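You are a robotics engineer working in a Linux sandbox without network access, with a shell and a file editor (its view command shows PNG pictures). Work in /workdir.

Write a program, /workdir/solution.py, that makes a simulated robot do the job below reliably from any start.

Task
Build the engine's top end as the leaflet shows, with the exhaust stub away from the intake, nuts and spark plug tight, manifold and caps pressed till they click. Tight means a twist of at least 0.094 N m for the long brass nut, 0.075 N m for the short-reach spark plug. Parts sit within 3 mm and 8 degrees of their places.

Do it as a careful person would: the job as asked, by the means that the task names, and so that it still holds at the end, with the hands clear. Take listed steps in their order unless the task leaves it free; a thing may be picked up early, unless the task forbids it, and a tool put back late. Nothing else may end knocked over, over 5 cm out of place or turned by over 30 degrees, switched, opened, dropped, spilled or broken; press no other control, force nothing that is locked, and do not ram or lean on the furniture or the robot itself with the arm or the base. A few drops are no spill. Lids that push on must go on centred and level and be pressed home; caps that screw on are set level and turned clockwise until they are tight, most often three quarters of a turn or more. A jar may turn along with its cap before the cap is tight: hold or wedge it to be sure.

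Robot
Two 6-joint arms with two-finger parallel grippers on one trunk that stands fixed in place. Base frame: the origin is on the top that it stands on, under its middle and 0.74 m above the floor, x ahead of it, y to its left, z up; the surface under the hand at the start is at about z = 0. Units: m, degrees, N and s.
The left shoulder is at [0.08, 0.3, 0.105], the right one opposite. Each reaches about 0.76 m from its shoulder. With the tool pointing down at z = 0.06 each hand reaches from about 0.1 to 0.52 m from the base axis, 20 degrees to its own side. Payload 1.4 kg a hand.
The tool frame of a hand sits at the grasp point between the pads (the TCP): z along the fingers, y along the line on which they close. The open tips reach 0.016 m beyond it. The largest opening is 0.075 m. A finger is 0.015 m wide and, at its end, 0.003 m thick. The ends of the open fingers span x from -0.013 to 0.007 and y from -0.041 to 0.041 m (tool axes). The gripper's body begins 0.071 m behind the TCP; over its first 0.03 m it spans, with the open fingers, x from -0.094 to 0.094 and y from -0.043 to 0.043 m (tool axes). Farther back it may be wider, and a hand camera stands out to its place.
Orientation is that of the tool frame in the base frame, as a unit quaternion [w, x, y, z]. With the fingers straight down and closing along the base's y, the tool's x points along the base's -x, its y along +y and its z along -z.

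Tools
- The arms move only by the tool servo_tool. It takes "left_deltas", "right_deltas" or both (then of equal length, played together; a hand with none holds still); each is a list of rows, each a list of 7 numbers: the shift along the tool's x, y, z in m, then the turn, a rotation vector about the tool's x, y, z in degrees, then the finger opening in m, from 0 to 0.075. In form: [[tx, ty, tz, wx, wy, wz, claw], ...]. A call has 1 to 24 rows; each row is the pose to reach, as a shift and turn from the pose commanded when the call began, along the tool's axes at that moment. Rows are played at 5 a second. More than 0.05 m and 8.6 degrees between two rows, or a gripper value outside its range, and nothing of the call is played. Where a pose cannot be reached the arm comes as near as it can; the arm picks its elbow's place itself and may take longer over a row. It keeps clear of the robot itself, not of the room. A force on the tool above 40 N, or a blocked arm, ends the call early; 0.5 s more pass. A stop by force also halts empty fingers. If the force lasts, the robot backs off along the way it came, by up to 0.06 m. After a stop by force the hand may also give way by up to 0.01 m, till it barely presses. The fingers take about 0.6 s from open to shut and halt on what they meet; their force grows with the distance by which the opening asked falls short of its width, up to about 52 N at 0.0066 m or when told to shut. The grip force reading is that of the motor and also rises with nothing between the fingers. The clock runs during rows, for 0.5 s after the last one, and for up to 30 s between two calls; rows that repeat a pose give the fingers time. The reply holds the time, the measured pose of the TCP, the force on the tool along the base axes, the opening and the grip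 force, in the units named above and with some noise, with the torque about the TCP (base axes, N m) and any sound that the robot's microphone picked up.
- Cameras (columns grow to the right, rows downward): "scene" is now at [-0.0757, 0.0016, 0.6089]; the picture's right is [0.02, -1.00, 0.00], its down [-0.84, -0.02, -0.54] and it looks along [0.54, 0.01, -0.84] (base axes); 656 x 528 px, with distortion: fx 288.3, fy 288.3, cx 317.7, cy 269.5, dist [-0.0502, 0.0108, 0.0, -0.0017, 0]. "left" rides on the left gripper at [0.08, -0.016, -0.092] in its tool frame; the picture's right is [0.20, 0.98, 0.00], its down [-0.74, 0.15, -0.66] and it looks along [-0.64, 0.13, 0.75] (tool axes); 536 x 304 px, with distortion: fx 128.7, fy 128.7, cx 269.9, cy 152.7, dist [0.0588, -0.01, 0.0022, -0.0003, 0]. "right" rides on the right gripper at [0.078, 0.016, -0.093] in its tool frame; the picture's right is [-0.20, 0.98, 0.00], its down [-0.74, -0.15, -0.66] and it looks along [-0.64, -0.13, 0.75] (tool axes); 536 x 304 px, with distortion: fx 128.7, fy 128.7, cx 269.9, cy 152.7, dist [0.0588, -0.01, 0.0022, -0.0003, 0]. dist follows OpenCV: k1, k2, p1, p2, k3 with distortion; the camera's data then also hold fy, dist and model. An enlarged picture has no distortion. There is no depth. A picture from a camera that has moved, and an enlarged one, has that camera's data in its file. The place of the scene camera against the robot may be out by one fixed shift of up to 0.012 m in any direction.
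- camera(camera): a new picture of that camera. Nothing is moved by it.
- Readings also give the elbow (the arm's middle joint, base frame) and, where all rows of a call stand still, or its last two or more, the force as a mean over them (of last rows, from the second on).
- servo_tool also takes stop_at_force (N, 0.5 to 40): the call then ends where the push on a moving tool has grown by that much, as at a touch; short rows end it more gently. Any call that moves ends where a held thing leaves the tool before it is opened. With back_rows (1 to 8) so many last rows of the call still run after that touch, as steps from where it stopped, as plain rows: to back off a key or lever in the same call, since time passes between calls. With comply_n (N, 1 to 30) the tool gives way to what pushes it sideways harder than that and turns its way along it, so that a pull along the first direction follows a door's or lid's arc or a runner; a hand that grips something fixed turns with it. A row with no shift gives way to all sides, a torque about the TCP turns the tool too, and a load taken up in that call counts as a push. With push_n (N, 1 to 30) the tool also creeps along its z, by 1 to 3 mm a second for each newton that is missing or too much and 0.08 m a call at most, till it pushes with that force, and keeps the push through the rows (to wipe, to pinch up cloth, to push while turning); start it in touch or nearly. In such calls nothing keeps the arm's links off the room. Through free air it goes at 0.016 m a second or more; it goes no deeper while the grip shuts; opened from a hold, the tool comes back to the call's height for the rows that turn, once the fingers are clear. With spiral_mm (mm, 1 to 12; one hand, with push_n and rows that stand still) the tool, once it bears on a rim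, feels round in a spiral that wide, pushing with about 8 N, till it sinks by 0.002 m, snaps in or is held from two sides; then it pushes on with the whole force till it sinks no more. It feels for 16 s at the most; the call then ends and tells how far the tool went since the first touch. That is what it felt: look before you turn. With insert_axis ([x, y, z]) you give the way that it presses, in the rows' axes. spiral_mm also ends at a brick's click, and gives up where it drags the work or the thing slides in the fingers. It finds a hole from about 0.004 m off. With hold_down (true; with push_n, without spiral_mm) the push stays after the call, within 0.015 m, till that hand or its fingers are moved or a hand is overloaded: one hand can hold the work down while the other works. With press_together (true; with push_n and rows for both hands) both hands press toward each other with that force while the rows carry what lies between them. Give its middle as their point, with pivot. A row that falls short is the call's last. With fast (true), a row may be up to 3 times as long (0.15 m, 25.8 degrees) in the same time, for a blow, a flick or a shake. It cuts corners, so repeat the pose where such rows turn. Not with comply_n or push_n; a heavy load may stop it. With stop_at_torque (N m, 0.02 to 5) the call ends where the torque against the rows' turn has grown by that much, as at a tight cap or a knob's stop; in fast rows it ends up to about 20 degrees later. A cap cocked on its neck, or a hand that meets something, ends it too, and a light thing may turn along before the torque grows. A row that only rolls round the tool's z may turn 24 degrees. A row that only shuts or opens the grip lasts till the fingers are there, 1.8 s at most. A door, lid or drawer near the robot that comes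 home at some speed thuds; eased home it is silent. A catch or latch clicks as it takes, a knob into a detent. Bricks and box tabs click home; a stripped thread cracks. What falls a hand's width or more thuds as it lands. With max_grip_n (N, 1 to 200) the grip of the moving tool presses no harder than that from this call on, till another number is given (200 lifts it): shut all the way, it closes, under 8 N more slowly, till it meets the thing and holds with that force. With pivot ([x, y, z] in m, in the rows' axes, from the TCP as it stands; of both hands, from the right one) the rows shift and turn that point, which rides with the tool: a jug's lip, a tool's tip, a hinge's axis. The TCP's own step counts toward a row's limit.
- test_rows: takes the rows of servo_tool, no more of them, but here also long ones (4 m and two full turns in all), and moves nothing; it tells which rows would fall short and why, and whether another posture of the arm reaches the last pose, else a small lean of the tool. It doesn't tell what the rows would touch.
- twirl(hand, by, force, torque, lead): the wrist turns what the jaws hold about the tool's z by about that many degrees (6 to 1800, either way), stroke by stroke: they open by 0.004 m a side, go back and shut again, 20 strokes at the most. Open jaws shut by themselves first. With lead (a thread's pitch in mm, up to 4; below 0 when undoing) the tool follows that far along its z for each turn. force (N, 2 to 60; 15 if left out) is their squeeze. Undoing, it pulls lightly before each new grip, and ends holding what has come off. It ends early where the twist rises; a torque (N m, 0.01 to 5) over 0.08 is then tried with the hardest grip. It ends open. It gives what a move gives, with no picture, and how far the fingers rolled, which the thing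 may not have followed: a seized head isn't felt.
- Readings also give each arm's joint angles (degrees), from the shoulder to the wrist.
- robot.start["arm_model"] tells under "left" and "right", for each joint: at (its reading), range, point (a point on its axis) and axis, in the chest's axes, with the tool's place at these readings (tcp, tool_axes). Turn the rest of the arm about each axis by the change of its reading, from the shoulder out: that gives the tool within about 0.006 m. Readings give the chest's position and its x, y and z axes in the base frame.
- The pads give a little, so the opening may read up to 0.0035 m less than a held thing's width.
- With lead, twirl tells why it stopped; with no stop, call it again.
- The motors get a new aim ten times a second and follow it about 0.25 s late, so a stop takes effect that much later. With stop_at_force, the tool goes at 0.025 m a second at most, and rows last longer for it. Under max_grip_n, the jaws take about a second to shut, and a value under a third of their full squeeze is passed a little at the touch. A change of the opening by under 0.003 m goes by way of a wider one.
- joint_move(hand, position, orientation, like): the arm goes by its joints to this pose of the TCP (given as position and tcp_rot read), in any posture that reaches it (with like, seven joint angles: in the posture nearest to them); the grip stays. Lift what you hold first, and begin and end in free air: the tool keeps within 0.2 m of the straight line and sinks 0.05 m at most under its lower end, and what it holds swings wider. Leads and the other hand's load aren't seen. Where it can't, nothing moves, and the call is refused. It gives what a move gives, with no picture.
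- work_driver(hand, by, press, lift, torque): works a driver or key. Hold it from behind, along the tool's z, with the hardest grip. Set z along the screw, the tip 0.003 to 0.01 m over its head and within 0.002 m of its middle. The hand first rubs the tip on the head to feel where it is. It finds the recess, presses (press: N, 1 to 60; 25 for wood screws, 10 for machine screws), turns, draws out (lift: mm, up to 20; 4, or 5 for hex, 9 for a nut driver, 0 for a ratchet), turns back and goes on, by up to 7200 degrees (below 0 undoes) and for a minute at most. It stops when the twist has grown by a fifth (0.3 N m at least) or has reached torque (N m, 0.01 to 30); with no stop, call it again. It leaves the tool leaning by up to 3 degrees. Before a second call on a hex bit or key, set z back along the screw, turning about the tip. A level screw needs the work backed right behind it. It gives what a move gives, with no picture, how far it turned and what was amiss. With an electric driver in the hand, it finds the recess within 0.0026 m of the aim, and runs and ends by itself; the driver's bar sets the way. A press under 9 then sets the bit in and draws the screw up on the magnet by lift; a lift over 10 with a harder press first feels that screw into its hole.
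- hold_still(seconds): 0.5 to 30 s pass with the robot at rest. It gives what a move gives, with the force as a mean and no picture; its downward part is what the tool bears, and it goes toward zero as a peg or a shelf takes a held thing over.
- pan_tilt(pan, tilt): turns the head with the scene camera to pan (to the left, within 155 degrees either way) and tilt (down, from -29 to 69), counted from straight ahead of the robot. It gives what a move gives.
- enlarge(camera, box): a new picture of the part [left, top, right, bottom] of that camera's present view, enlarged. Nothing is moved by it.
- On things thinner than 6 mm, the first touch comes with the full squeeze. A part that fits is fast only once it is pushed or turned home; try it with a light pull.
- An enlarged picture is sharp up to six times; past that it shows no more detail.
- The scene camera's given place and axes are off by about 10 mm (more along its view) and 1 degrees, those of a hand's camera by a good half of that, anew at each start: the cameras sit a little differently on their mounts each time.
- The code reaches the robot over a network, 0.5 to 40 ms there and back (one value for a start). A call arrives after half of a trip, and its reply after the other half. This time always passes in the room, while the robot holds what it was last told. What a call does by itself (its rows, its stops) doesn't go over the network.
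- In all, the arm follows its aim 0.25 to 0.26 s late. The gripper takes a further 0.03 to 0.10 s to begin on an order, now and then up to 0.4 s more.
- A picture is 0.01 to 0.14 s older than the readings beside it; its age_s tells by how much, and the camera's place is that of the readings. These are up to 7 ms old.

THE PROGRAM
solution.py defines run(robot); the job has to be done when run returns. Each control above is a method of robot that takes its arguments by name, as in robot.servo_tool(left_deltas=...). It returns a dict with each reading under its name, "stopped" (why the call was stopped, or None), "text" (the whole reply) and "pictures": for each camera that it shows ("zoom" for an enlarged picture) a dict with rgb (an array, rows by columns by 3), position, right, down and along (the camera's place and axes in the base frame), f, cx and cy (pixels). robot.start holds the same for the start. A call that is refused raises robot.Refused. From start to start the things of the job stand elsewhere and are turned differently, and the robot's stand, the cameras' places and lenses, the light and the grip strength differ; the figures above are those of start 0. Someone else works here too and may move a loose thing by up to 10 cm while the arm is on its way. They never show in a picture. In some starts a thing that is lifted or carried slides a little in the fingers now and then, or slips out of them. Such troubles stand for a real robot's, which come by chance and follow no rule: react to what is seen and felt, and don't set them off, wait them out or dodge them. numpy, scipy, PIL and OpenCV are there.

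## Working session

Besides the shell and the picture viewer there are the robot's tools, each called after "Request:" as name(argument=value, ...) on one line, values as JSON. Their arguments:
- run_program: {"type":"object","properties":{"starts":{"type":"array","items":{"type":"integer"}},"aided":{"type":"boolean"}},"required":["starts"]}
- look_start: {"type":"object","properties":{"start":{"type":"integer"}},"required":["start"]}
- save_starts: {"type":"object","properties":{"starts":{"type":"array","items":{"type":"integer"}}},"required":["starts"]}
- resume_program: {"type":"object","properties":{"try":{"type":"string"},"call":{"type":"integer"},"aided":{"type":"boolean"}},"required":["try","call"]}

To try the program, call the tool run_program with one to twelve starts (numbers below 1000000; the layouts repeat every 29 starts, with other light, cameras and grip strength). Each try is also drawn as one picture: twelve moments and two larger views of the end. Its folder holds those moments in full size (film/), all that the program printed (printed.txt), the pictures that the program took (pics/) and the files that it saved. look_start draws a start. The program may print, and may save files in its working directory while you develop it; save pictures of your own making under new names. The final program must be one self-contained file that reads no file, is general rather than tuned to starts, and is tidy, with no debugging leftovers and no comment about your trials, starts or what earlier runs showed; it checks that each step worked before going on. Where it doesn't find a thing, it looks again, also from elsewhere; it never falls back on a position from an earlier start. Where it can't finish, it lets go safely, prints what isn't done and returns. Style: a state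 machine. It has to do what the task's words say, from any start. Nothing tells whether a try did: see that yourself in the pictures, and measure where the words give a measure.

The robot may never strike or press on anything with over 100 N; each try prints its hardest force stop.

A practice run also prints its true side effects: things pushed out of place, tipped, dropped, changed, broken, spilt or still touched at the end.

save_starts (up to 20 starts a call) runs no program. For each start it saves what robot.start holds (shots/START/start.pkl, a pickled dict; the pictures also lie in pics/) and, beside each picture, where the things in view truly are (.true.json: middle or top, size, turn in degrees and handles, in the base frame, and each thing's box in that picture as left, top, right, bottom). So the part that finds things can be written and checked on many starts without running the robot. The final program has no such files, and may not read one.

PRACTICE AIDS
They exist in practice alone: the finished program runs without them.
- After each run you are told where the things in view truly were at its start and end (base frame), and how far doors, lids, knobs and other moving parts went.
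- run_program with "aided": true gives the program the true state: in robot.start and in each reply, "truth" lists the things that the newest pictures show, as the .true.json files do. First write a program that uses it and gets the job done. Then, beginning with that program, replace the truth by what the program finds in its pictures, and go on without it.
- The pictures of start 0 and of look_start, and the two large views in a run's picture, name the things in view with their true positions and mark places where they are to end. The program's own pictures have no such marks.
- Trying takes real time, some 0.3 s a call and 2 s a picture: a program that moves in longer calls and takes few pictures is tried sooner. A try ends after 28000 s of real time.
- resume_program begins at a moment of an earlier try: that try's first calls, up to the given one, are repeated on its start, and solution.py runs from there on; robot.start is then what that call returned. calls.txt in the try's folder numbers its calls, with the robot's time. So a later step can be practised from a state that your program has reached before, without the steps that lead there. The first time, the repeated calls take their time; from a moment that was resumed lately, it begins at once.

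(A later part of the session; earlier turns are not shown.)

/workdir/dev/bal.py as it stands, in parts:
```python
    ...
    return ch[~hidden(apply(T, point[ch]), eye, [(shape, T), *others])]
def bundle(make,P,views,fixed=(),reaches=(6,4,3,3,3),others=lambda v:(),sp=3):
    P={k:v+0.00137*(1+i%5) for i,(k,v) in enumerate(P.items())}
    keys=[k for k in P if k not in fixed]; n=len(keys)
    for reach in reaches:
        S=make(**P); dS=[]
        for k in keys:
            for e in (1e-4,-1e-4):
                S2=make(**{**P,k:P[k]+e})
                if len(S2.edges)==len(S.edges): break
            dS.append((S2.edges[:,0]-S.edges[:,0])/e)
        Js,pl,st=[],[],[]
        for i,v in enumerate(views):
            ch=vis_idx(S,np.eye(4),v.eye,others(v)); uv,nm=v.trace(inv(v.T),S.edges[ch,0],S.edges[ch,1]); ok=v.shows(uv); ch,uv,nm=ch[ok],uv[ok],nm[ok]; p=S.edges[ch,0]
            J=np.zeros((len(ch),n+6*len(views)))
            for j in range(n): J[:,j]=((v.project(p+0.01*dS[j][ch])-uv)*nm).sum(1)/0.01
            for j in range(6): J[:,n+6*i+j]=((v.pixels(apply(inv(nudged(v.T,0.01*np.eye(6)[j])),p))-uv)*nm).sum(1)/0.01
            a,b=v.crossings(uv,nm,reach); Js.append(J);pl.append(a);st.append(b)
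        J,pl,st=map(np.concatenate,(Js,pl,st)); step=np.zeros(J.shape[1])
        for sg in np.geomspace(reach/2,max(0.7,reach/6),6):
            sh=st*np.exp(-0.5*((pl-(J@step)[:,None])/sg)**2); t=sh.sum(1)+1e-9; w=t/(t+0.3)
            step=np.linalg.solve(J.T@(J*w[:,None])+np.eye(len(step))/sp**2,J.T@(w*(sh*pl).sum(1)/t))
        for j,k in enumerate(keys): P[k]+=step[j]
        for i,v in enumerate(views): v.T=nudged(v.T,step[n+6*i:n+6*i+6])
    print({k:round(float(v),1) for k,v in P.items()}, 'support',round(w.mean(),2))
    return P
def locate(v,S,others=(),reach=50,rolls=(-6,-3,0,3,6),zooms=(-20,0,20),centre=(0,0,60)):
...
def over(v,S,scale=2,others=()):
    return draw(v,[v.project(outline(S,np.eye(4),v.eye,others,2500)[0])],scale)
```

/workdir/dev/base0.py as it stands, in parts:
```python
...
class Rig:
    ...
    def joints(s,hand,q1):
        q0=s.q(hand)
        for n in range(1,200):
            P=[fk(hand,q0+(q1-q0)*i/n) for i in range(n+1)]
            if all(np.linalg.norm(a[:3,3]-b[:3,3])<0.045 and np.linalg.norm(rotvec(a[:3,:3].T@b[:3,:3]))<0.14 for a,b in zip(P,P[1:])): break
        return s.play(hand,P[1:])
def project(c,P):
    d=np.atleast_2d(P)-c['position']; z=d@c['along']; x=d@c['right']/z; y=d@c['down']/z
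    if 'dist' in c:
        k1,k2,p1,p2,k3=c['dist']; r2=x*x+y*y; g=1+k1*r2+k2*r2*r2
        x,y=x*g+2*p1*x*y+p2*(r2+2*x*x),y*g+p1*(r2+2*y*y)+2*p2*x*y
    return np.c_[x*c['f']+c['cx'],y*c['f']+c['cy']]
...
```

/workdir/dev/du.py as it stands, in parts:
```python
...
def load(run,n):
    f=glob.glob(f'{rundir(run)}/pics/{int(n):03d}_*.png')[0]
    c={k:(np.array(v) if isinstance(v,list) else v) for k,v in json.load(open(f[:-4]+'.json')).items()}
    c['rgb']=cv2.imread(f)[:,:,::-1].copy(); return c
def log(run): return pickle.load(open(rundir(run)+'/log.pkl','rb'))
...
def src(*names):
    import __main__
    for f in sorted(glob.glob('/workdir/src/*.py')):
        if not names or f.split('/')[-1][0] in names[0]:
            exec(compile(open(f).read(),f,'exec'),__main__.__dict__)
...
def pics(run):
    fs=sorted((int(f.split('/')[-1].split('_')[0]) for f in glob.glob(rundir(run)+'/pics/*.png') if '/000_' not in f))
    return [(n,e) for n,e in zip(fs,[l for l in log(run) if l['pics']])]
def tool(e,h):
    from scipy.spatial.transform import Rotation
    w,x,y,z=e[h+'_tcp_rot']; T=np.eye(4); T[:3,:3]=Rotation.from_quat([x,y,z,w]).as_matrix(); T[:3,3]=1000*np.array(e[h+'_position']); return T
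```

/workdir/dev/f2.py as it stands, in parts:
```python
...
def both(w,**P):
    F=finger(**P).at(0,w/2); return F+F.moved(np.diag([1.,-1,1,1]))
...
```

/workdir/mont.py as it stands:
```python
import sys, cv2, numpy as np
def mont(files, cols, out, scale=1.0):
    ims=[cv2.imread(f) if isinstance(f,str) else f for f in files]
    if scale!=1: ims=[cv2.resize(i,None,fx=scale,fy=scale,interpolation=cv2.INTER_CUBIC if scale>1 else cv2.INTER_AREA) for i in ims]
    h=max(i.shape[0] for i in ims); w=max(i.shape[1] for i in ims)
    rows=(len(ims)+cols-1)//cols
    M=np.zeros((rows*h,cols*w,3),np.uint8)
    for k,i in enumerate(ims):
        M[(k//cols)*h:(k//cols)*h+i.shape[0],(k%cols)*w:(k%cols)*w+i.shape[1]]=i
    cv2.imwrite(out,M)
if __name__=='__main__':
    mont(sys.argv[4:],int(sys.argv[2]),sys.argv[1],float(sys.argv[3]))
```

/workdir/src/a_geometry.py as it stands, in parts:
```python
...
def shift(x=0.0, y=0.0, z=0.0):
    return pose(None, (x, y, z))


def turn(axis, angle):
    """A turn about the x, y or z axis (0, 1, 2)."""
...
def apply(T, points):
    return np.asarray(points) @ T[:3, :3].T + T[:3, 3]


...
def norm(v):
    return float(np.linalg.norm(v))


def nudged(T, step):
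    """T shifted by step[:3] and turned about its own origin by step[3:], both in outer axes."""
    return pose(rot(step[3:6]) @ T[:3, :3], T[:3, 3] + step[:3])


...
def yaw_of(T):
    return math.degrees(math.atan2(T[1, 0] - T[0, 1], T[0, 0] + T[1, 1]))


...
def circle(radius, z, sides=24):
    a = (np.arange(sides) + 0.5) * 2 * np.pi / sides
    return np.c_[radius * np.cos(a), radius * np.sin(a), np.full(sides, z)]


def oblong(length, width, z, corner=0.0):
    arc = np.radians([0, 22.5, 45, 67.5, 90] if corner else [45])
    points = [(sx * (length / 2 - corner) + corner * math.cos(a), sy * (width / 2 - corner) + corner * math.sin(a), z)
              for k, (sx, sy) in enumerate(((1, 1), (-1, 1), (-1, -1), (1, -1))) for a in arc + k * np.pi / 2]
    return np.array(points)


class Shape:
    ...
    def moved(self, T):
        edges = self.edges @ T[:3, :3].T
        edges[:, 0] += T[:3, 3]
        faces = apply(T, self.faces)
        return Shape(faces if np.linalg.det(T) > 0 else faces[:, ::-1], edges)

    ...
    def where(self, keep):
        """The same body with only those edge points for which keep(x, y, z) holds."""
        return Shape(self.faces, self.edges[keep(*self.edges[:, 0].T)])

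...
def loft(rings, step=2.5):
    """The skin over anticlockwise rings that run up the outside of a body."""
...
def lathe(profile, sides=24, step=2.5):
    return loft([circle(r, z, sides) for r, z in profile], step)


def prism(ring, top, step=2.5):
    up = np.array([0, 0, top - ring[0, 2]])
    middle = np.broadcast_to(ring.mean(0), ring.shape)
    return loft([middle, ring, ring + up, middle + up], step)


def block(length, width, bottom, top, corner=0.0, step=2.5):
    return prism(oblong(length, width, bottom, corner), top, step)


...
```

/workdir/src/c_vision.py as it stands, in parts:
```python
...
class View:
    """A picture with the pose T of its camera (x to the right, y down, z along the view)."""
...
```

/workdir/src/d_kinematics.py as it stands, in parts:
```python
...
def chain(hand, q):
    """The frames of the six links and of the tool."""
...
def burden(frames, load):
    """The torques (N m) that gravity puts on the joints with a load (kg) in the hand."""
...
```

View /workdir/tmp/a.png

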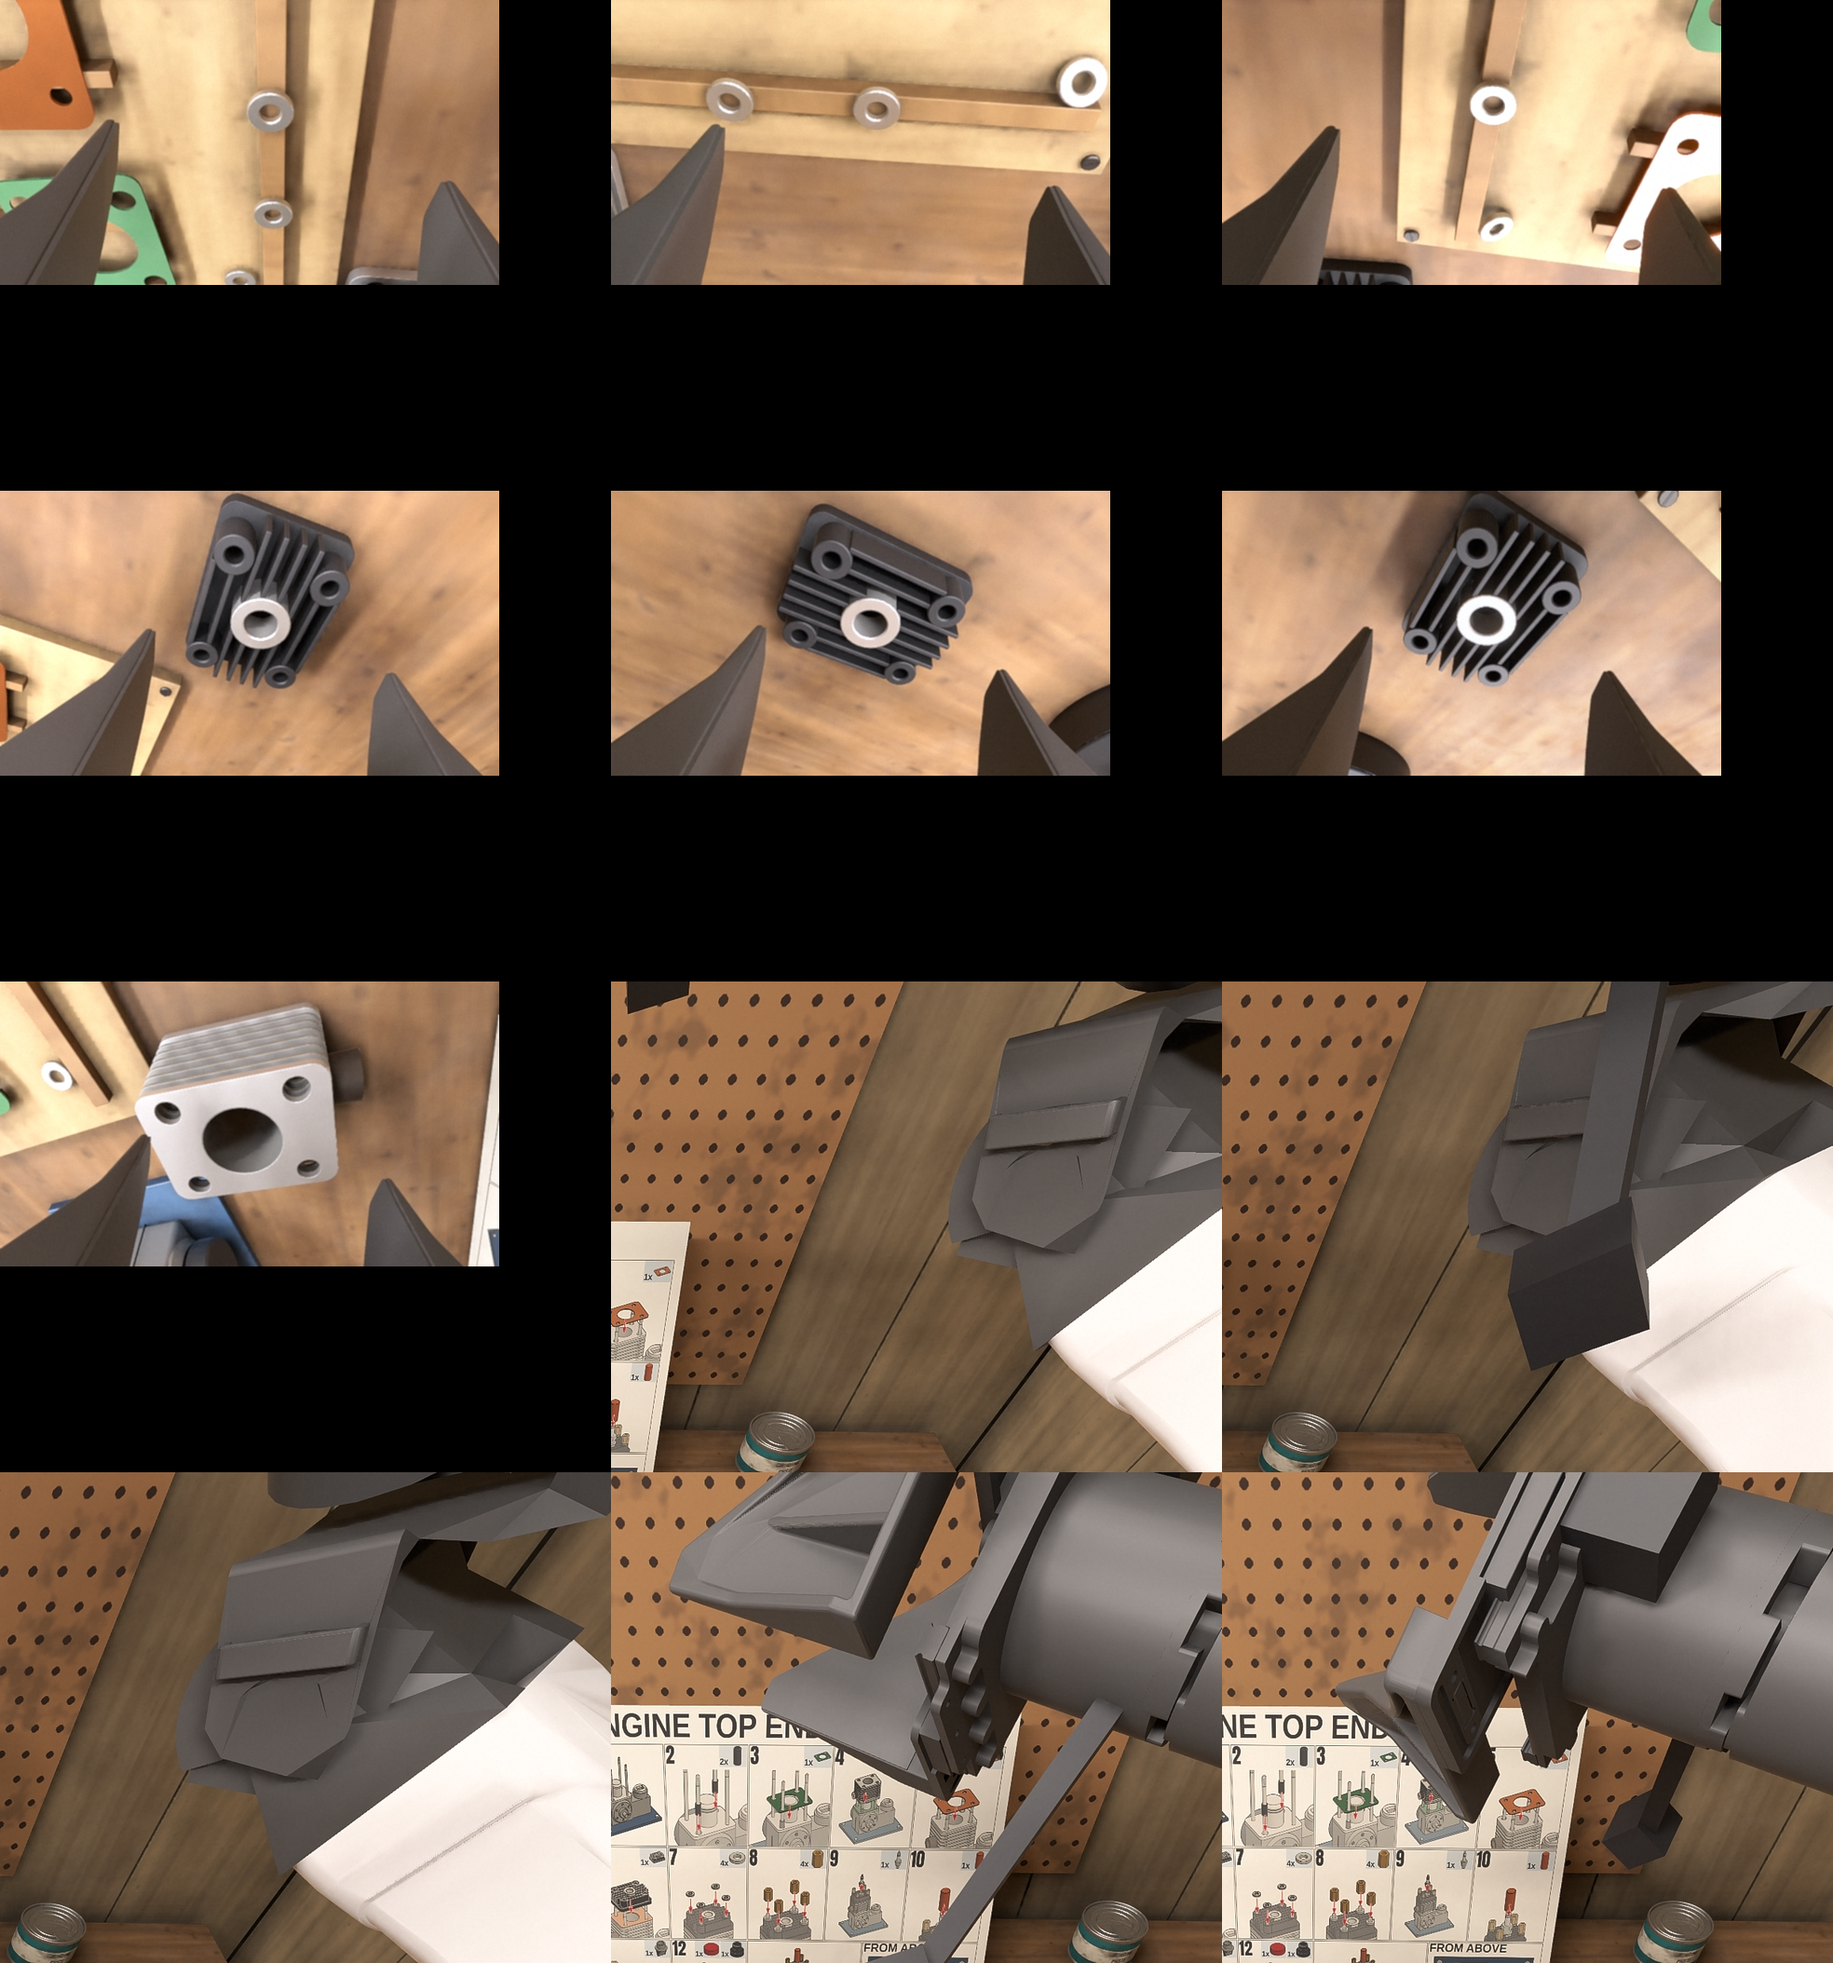

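```bash
cd /workdir/dev; cat > sc.py <<'E'
# scene tiles of run 6 in the bench frame, with truth moved to the bench frame
from du import *
src('acd'); exec(open('bal.py').read())
from scipy.optimize import least_squares
import os
PE,out=pickle.load(open('ba3.pkl','rb'))
STARTS=(0,1,2,3,4,6,8,9,10,12,16,17)
def calib(s):
    D=[o for o in out if o['s']==s and o['h']!='scene']
    for o in D: o['q']=joints(o['h'],o['tool']); o['tau']=burden(chain(o['h'],o['q']),0)
    m=np.tile(np.r_[np.zeros(6),0,.02,.03,.39,.26,.14,np.zeros(6)],2)
    def res(x):
        r=[]
        for o in D:
            k=o['h']=='right'; p=x[3+18*k:21+18*k]
            r.append(gap(chain(o['h'],o['q']+p[:6]+p[6:12]*o['tau'])[-1]@nudged(np.eye(4),p[12:18]),shift(o['E'][0]+x[0],o['E'][1]+x[1])@turn(2,x[2])@o['T']@inv(o['M']))*[1,1,1,4,4,4]/0.6)
        r.append((x[3:]-m)/np.tile(np.r_[1,.5,1,2,1.5,2,[.01,.05,.1,.4,.2,.2],[.7]*3,[.2]*3],2))
        return np.concatenate(r)
    x=least_squares(res,np.zeros(39),loss='soft_l1').x
    return shift(*(D[0]['E'][:2]+x[:2]))@turn(2,x[2]),{'left':x[3:21],'right':x[21:]}
if not os.path.exists('sc.pkl'): pickle.dump({s:calib(s) for s in STARTS},open('sc.pkl','wb'))
CAL=pickle.load(open('sc.pkl','rb'))
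def tiles(s):
    T=[o for o in out if o['s']==s and o['h']=='scene'][0]['T']; V=[]; tr=[]
    for n,e in pics((6,s)):
        if e['tag'][0]=='tile':
            v=View(load((6,s),n)); v.T=T; V.append(v)
        for t in e['truth'] or []:
            t={k:t[k] for k in ('name','centre','yaw','tilt')}
            if t not in tr: tr.append(t)
    for t in tr: t['p']=apply(inv(CAL[s][0]),1000*np.array(t['centre'])); t['yaw']-=yaw_of(CAL[s][0])
    return V,tr
def best(V,p): return min(V,key=lambda v:np.abs(v.project(p)-(328,264)).max())
def crop(V,p,r=60,k=3):
    v=best(V,p); u=v.project(p); return cv2.resize(cv2.getRectSubPix(v.rgb[:,:,::-1].copy(),(2*r,2*r),tuple(map(float,u))),None,fx=k,fy=k,interpolation=cv2.INTER_CUBIC)
if __name__=='__main__':
    ims=[]
    for s,nm in [(16,'plug'),(1,'plug'),(4,'plug'),(3,'plug'),(9,'plug'),(3,'reed'),(4,'reed'),(10,'reed'),(1,'reed'),(6,'reed'),(16,'cylinder'),(4,'cylinder'),(17,'cylinder'),(12,'cylinder'),(8,'head')]:
        V,tr=tiles(s); t=[t for t in tr if t['name'].endswith(nm) or t['name'].startswith('reed') and nm=='reed'][0]; ims.append(crop(V,t['p'],*((90,2) if nm in('cylinder','head') else (60,3))))
    mont(ims,5,'../tmp/a.png')
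E
python -c "
from du import *
print([e['truth'] for e in log((6,0)) if e['truth']][0])" | cut -c1-400; python sc.py
```

```text
[{'name': 'hollow dowel', 'centre': [0.487, -0.166, 0.01], 'size': [0.01, 0.01, 0.019], 'yaw': 64.0, 'tilt': 0, 'foot_top_z': [0.0, 0.019]}, {'name': 'hollow dowel', 'centre': [0.28, -0.385, 0.019], 'size': [0.01, 0.01, 0.019], 'yaw': -111.0, 'tilt': 0, 'foot_top_z': [0.009, 0.028]}, {'name': 'green base gasket', 'centre': [0.269, 0.19, 0.018], 'size': [0.078, 0.058, 0.001], 'yaw': -86.0, 'tilt': 
```

View /workdir/tmp/a.png

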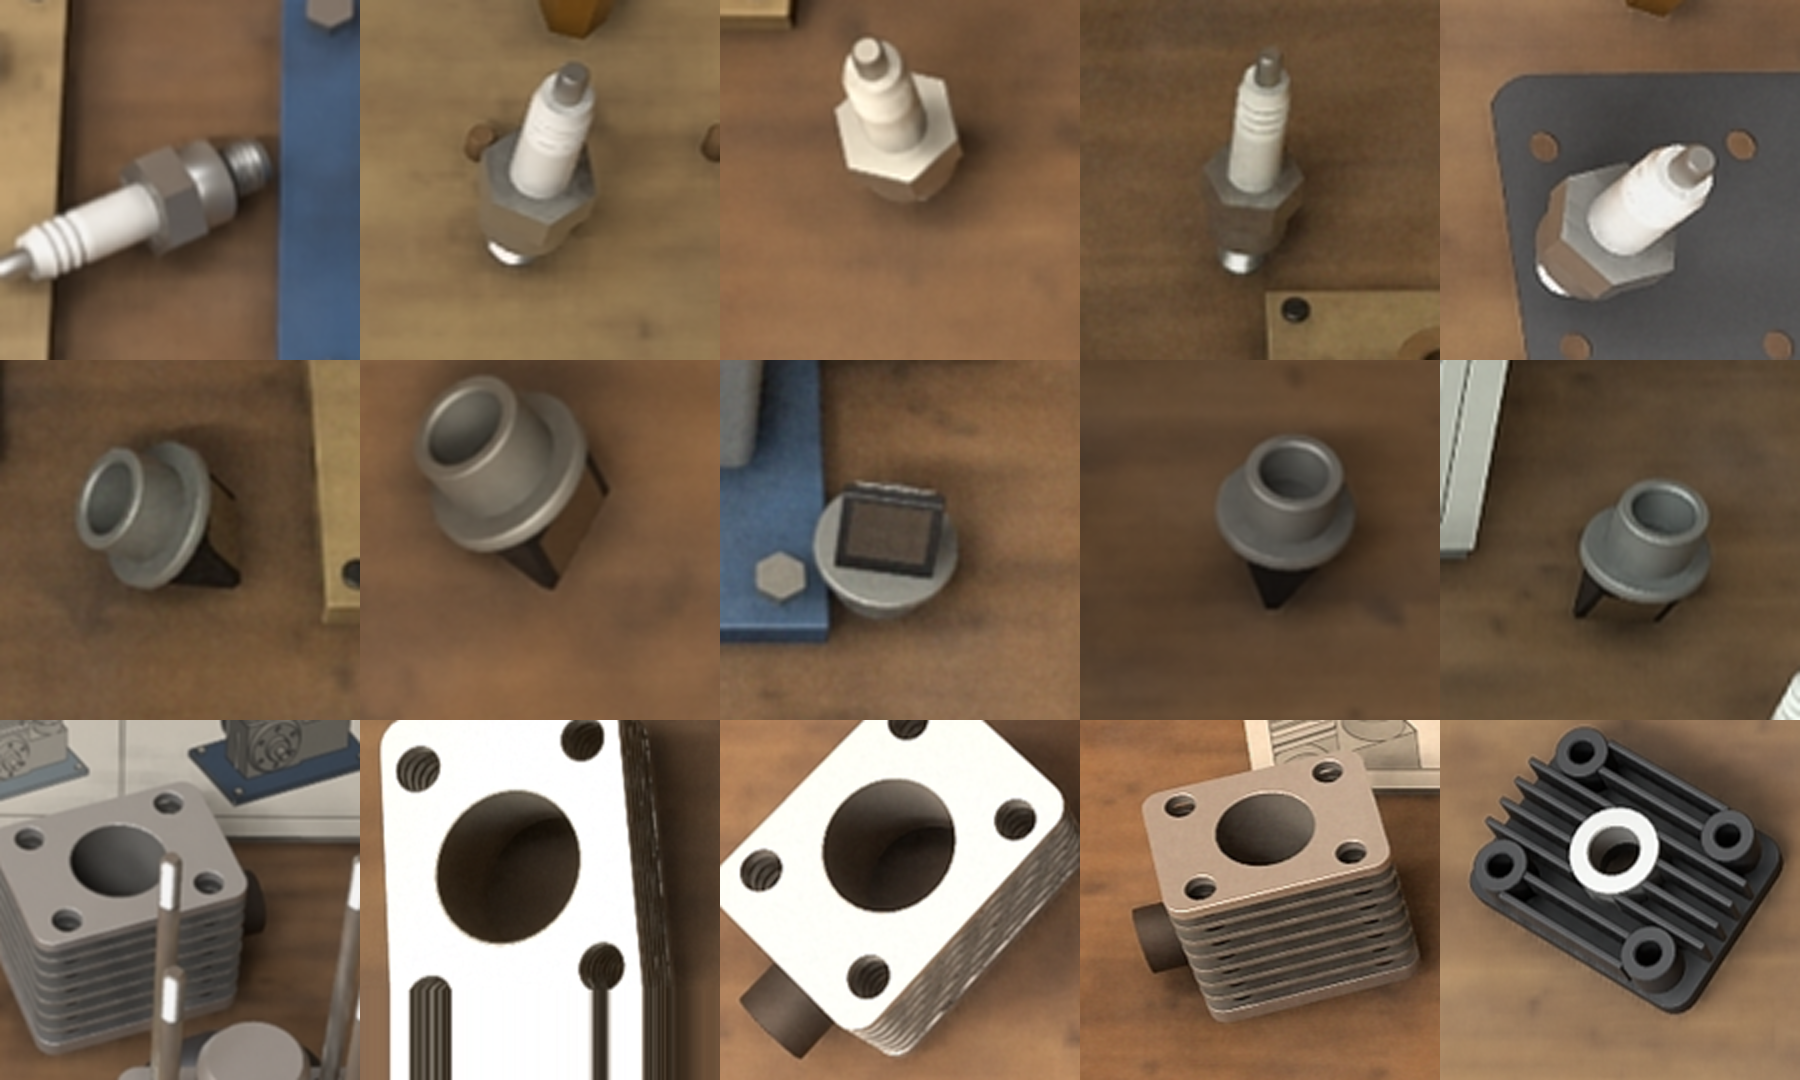

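```bash
cd /workdir/dev; cat > pf.py <<'E'
exec(open('sc.py').read().split("if __name__")[0])
exec(open('f2.py').read().split("if __name__")[0].split("exec(open('bal.py').read())")[1])
PF,MT=pickle.load(open('f2.pkl','rb')); GR=both(75,**PF)
ST=[(a*26,b*20) for a in(-1,1) for b in (-1,1)]
def dowel(ro,ri,h,c): return lathe([(ri,0),(ro-c,0),(ro,c),(ro,h-c),(ro-c,h),(ri,h),(ri,0)],24,1).where(lambda x,y,z:(abs(z-c)>.01)&(abs(z-h+c)>.01))
def nut(ro,ri,h): return prism(circle(ro,0,6),h,1)+rim(circle(ri,h),1)
def washer(ro,ri,h): return lathe([(ri,0),(ro,0),(ro,h),(ri,h),(ri,0)],32,1)
def green(l,w,h,c,rb,r1,r2): return block(l,w,0,h,c)+rim(circle(rb,h,48))+sum(rim(circle(r1 if x*y>0 else r2,h)).at(x,y) for x,y in ST)
copper=green
def cyl(l,w,h,c,rb,r1,sr,sz,sl): return block(l,w,0,h,c).where(lambda x,y,z:(z<1)|(z>h-1))+rim(circle(rb,h,48))+sum(rim(circle(r1,h)).at(x,y) for x,y in ST)+lathe([(sr,39),(sr,sl),(0,sl)]).moved(shift(0,0,sz)@turn(1,90))
def head(l,w,p,c,br,bi,bh,cr,ci,h,fl,fh,fp): return block(l,w,0,p,c)+sum(lathe([(br,p),(br,bh),(bi,bh),(bi,p)]).at(x,y) for x,y in ST).where(lambda x,y,z:z>bh-1)+lathe([(cr,p),(cr,h),(ci,h),(ci,p)],32).where(lambda x,y,z:z>h-1)+sum(block(fl,1.6,p,fh).at(0,k*fp) for k in(-1.5,-.5,.5,1.5)).where(lambda x,y,z:z>fh-.1)
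def cap(r,h,c): return lathe([(0,0),(r,0),(r,h-c),(r-c,h),(0,h)],32,1.5)
red=cap
def manifold(r,h1,h2,rn,ri,h): return lathe([(0,0),(r,0),(r,h1),(rn,h2),(rn,h),(ri,h),(ri,0)],32,1.5)
def reed(wl,w0,w1,z1,z2,fr,tr,ti,h): return loft([oblong(w0,wl,0)*(0,0,1),oblong(w0,wl,0),oblong(w1,wl,z1)],1.5)+lathe([(0,z1),(fr,z1),(fr,z2),(tr,z2),(tr,h),(ti,h),(ti,z2)],32,1.5)
def plug(tr,z1,cr,z2,hr,z3,ir,z4,er,h): return lathe([(0,0),(tr,0),(tr,z1),(cr,z1),(cr,z2)],24,1.5)+prism(circle(hr,z2,6),z3,1.5)+lathe([(ir,z3),(ir,z4-2),(ir-1.5,z4),(er,z4),(er,h),(0,h)],24,1.5)
K=dict(dowel=(dict(ro=5,ri=3.4,h=19,c=.6),('h',)),nut=(dict(ro=7.5,ri=3.1,h=18),('ro',)),washer=(dict(ro=7.5,ri=3.5,h=3),('ro',)),
green=(dict(l=78,w=58,h=1,c=7,rb=17,r1=5.5,r2=5.5),('h',)),copper=(dict(l=78,w=58,h=1,c=7,rb=17,r1=3.8,r2=3.8),('h',)),
cyl=(dict(l=78,w=58,h=56,c=7,rb=17,r1=4.7,sr=11,sz=24,sl=54),('l',)),head=(dict(l=78,w=58,p=7,c=7,br=7,bi=3.7,bh=24,cr=11,ci=6.5,h=24,fl=70,fh=21,fp=6.5),('l',)),
cap=(dict(r=10,h=43,c=1),('r',)),red=(dict(r=15.5,h=12,c=1),('r',)),manifold=(dict(r=21,h1=12,h2=22,rn=13,ri=10.5,h=33),('r',)),
reed=(dict(wl=21,w0=3,w1=15,z1=19,z2=22,fr=16,tr=10.5,ti=8,h=35),('fr',)),plug=(dict(tr=6.5,z1=10,cr=9.7,z2=19,hr=12.1,z3=29,ir=6,z4=60,er=2.7,h=68),('h',)))
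NM=dict(dowel='hollow',nut='long',washer='thick',green='green',copper='copper',cyl='finned',head='cylinder',cap='orange',reed='reed',plug='short')
ims=[]
for k in sys.argv[1:] or K:
    P,fx=K[k]; mk=globals()[k]; S=mk(**P); V=[]; h=P['h']
    def add(v,c,yaws,reach):
        W=v.T; b=None
        for y in yaws:
            v.T=inv(shift(*c)@turn(2,y)@shift(-7.5*(k=='cyl'),0,-h/2))@W; T0=v.T
            q=locate(v,S,oth(v),reach,(0,),(0,),(0,0,h/2))
            if b is None or q>b[0]: b=(q,v.T,y,T0)
        v.T=b[1]; v.q=b[0]; v.y=b[2]; v.W=W; v.z=c[2]-h/2
        if b[0]>0.4: V.append(v)
    oth=lambda v:[(GR,v.T@inv(v.M))] if hasattr(v,'M') else []
    tr=tiles(0)[1]
    for n,e in pics('005'):
        if e['tag'][0]==k:
            hd=e['tag'][1]; v=View(load('005',n)); t=tool(e,hd); v.M=nudged(inv(t)@v.read,MT[0,hd]); q=joints(hd,t); p=CAL[0][1][hd]
            v.T=inv(CAL[0][0])@chain(hd,q+p[:6]+p[6:12]*burden(chain(hd,q),0))[-1]@nudged(np.eye(4),p[12:])@v.M
            c=apply(inv(CAL[0][0]),1000*np.array(e['tag'][2:])); y=min(tr,key=lambda t:norm(t['p']-c))['yaw']
            add(v,c,[y+d for d in dict(nut=(0,30),reed=(0,90),cyl=(0,180)).get(k,(0,))],60 if k in('red','manifold','cap') else 20)
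    if k in('plug','reed','cyl','head'):
        for s in STARTS:
            TV,tr=tiles(s)
            for t in tr:
                if t['name'].startswith(NM[k]) and t['tilt']==0: add(best(TV,t['p']),t['p'],[t['yaw']+d for d in dict(plug=(0,30),reed=(0,90),cyl=(0,180)).get(k,(0,))],8)
    print(k,[round(v.q,2) for v in V],end=' ')
    P=bundle(mk,P,V,fx,(6,5,4,4,3,3),oth,2); S=mk(**P)
    print('   dz',[round(float((v.W@inv(v.T))[2,3]-v.z),1) for v in V],'z',V[0].z.round(1),'cam h',V[0].T[2,3].round())
    for v in (V[0],V[-1]):
        u=v.project(np.array([0,0,h/2])); r=int(max(78*(k in('green','copper','cyl','head')),h,32*(k in('red','manifold')),14)*0.75*v.f/norm(v.eye-(0,0,h))); sc=150/r
        ims.append(cv2.getRectSubPix(over(v,S,sc),(300,300),tuple(map(float,u*sc))))
mont(ims,6,'../tmp/a.png')
E
time python pf.py
```

```text
dowel [0.66, 0.63, 0.77] {'ro': 5.1, 'ri': 3.7, 'h': 19.0, 'c': 1.4} support 0.72
   dz [-11.7, -12.8, -11.5] z 9.5 cam h 163.0
nut [0.81, 0.87] {'ro': 7.5, 'ri': 3.2, 'h': 17.9} support 0.71
   dz [0.3, 0.4] z 0.0 cam h 168.0
washer [0.57, 0.62, 0.68] {'ro': 7.5, 'ri': 3.3, 'h': -0.1} support 0.69
   dz [1.8, 1.2, -0.5] z 17.5 cam h 150.0
green [0.69, 0.69, 0.7] {'l': 77.7, 'w': 57.8, 'h': 1.0, 'c': 7.0, 'rb': 18.3, 'r1': 5.2, 'r2': 5.2} support 0.7
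   dz [0.2, 0.5, 0.4] z 17.5 cam h 148.0
copper [0.67, 0.75, 0.74] {'l': 78.2, 'w': 58.3, 'h': 1.0, 'c': 7.4, 'rb': 17.3, 'r1': 3.4, 'r2': 3.4} support 0.66
   dz [-0.9, -0.6, 0.0] z 17.5 cam h 151.0
cyl [0.75, 0.82, 0.78, 0.75, 0.86, 0.77, 0.68, 0.8, 0.78, 0.78] {'l': 78.0, 'w': 58.0, 'h': 55.1, 'c': 7.0, 'rb': 16.9, 'r1': 5.1, 'sr': 9.5, 'sz': 20.9, 'sl': 54.1} support 0.69
   dz [0.3, 2.2, 3.2, 2.9, 2.0, 3.1, 4.3, 2.0, 1.9, 0.3] z 0.0 cam h 191.0
head [0.54, 0.54, 0.51, 0.63, 0.45, 0.64, 0.63, 0.61, 0.67, 0.41] {'l': 78.0, 'w': 58.1, 'p': 7.1, 'c': 7.2, 'br': 7.8, 'bi': 3.5, 'bh': 23.1, 'cr': 13.2, 'ci': 7.2, 'h': 23.2, 'fl': 76.7, 'fh': 22.2, 'fp': 7.1} support 0.63
   dz [-0.3, -0.1, 0.3, 1.2, 1.2, 0.7, 1.8, 0.4, 1.9, 2.3] z 0.0 cam h 166.0
cap [0.86, 0.85, 0.84] {'r': 10.0, 'h': 43.4, 'c': 1.0} support 0.71
   dz [-0.6, -0.8, -0.8] z 9.5 cam h 160.0
red [0.72] {'r': 15.5, 'h': 9.5, 'c': 0.0} support 0.72
   dz [18.0] z 2.0 cam h 148.0
manifold [0.61, 0.59, 0.53] {'r': 21.0, 'h1': 12.2, 'h2': 18.4, 'rn': 13.1, 'ri': 11.1, 'h': 32.1} support 0.66
   dz [8.1, 8.9, 7.7] z -1.5 cam h 158.0
reed [0.62, 0.59, 0.64, 0.63, 0.63, 0.6, 0.63, 0.8, 0.75, 0.65] {'wl': 22.5, 'w0': 2.2, 'w1': 21.1, 'z1': 20.0, 'z2': 22.4, 'fr': 16.0, 'tr': 10.9, 'ti': 8.0, 'h': 34.4} support 0.63
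   dz [-1.8, -1.4, -2.2, -4.2, -0.5, -7.8, -3.4, -5.9, -0.9, -3.2] z 9.5 cam h 162.0
plug [0.52, 0.55, 0.46, 0.48, 0.5, 0.5] {'tr': 5.4, 'z1': 11.0, 'cr': 9.5, 'z2': 20.3, 'hr': 12.2, 'z3': 29.7, 'ir': 5.8, 'z4': 62.2, 'er': 3.0, 'h': 68.0} support 0.51
   dz [-10.7, -4.5, -10.1, -8.5, -12.0, -7.6] z 0.0 cam h 615.0
real	0m13.290s
user	0m16.166s
sys	0m0.284s
```

View /workdir/tmp/a.png

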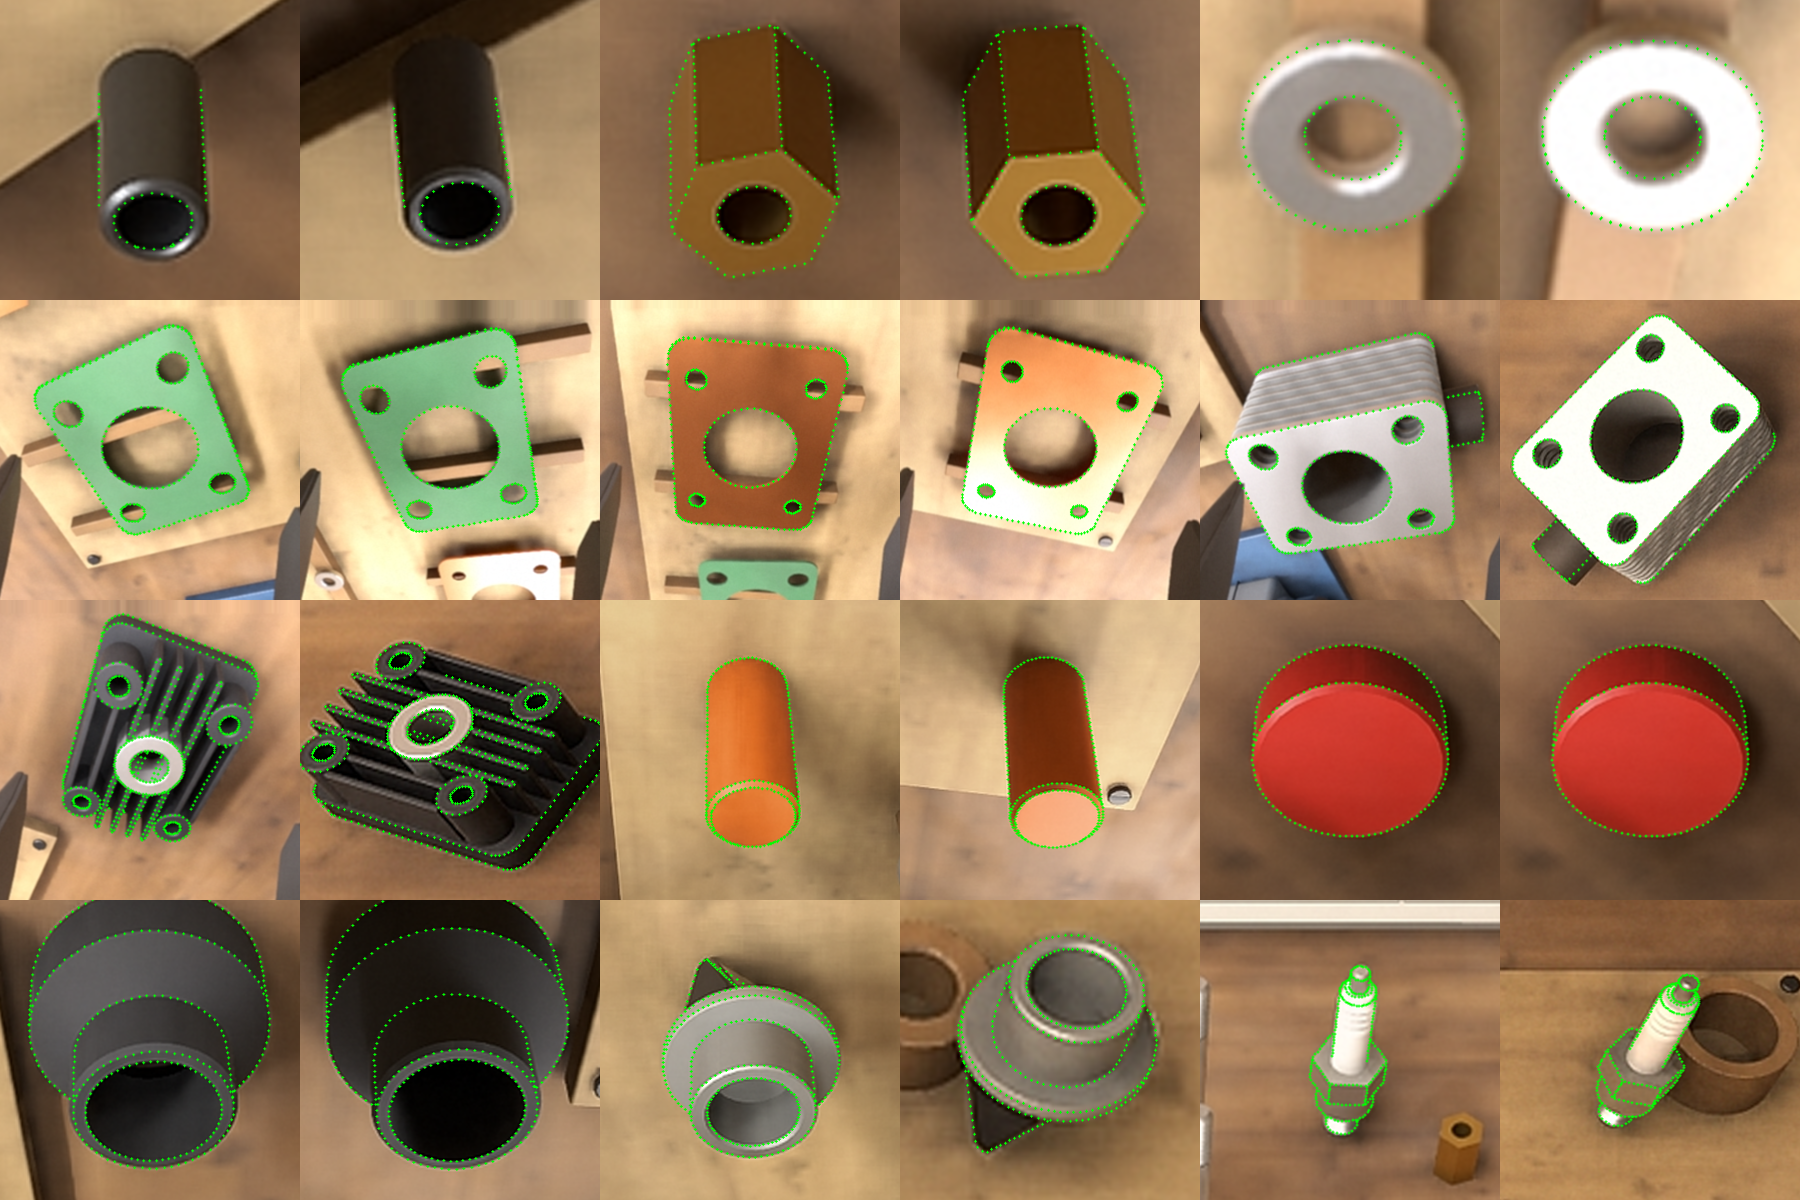

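```bash
cd /workdir/dev; python - <<'E'
s=open('bal.py').read()
s=s.replace("others=lambda v:(),sp=3):","others=lambda v:(),sp=3,pri=None):\n    T0=[v.T0 if pri else None for v in views]")
s=s.replace("            step=np.linalg.solve(J.T@(J*w[:,None])+np.eye(len(step))/sp**2,J.T@(w*(sh*pl).sum(1)/t))",
"""            pr=np.r_[np.zeros(n),np.tile(1/np.square(pri),len(views))] if pri else np.zeros(len(step)); x0=np.r_[np.zeros(n),np.concatenate([gap(a,v.T) for a,v in zip(T0,views)])] if pri else 0
            step=np.linalg.solve(J.T@(J*w[:,None])+np.eye(len(step))/sp**2+np.diag(pr),J.T@(w*(sh*pl).sum(1)/t)-pr*x0)""")
open('bal.py','w').write(s)
s=open('pf.py').read()
s=s.replace("v.T=b[1];","v.T=b[1]; v.T0=b[3];").replace("(6,5,4,4,3,3),oth,2)","(10,8,8,6,5,4,4,3,3),oth,2,[20,20,.1,.02,.02,3])")
s=s.replace(".where(lambda x,y,z:(abs(z-c)>.01)&(abs(z-h+c)>.01))","")
s=s.replace("red=(dict(r=15.5,h=12,c=1),('r',)),manifold=(dict(r=21,h1=12,h2=22,rn=13,ri=10.5,h=33),('r',))","red=(dict(r=17.2,h=13,c=1),()),manifold=(dict(r=21.9,h1=13,h2=19.5,rn=13.7,ri=11.6,h=34),())")
s=s.replace("dowel=(dict(ro=5,ri=3.4,h=19,c=.6),('h',))","dowel=(dict(ro=4.8,ri=3.4,h=19,c=.6),())").replace("washer=(dict(ro=7.5,ri=3.5,h=3),('ro',))","washer=(dict(ro=7.5,ri=3.5,h=3),('h',))")
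s=s.replace("wl=21,w0=3,w1=15,z1=19,z2=22,fr=16,tr=10.5,ti=8,h=35),('fr',)","wl=22,w0=2.4,w1=16,z1=20,z2=22.6,fr=16,tr=10.9,ti=8,h=35),()").replace("er=2.7,h=68),('h',)","er=2.7,h=68),()").replace("z4=60","z4=61")
open('pf.py','w').write(s)
E
python pf.py dowel washer red manifold reed plug
```

```text
dowel [0.68, 0.69, 0.69] {'ro': 4.6, 'ri': 3.6, 'h': 19.4, 'c': 0.9} support 0.58
   dz [-0.0, 0.0, 0.0] z 9.5 cam h 155.0
washer [0.57, 0.62, 0.68] {'ro': 7.3, 'ri': 3.6, 'h': 3.0} support 0.52
   dz [-0.0, 0.0, 0.0] z 17.5 cam h 150.0
red [0.76, 0.69, 0.69] {'r': 17.5, 'h': 10.6, 'c': -0.0} support 0.65
   dz [0.1, -0.0, -0.0] z 1.5 cam h 164.0
manifold [0.79, 0.79, 0.79] {'r': 22.1, 'h1': 13.0, 'h2': 19.6, 'rn': 13.7, 'ri': 11.6, 'h': 34.1} support 0.64
   dz [-0.0, 0.1, -0.1] z -2.0 cam h 166.0
reed [0.72, 0.7, 0.71, 0.67, 0.68, 0.64, 0.67, 0.82, 0.79, 0.67] {'wl': 22.6, 'w0': 4.8, 'w1': 22.9, 'z1': 18.8, 'z2': 19.1, 'fr': 16.2, 'tr': 11.0, 'ti': 8.2, 'h': 31.3} support 0.62
   dz [0.0, 0.1, -0.1, 0.0, 0.1, 0.1, 0.0, -0.0, 0.0, 0.0] z 9.5 cam h 156.0
plug [0.53, 0.54, 0.56, 0.48, 0.51, 0.5] {'tr': 4.8, 'z1': 11.3, 'cr': 9.3, 'z2': 20.4, 'hr': 12.1, 'z3': 29.3, 'ir': 5.7, 'z4': 60.8, 'er': 3.0, 'h': 66.5} support 0.52
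   dz [-0.0, 0.0, -0.0, 0.0, -0.0, 0.0] z 0.0 cam h 593.0
```

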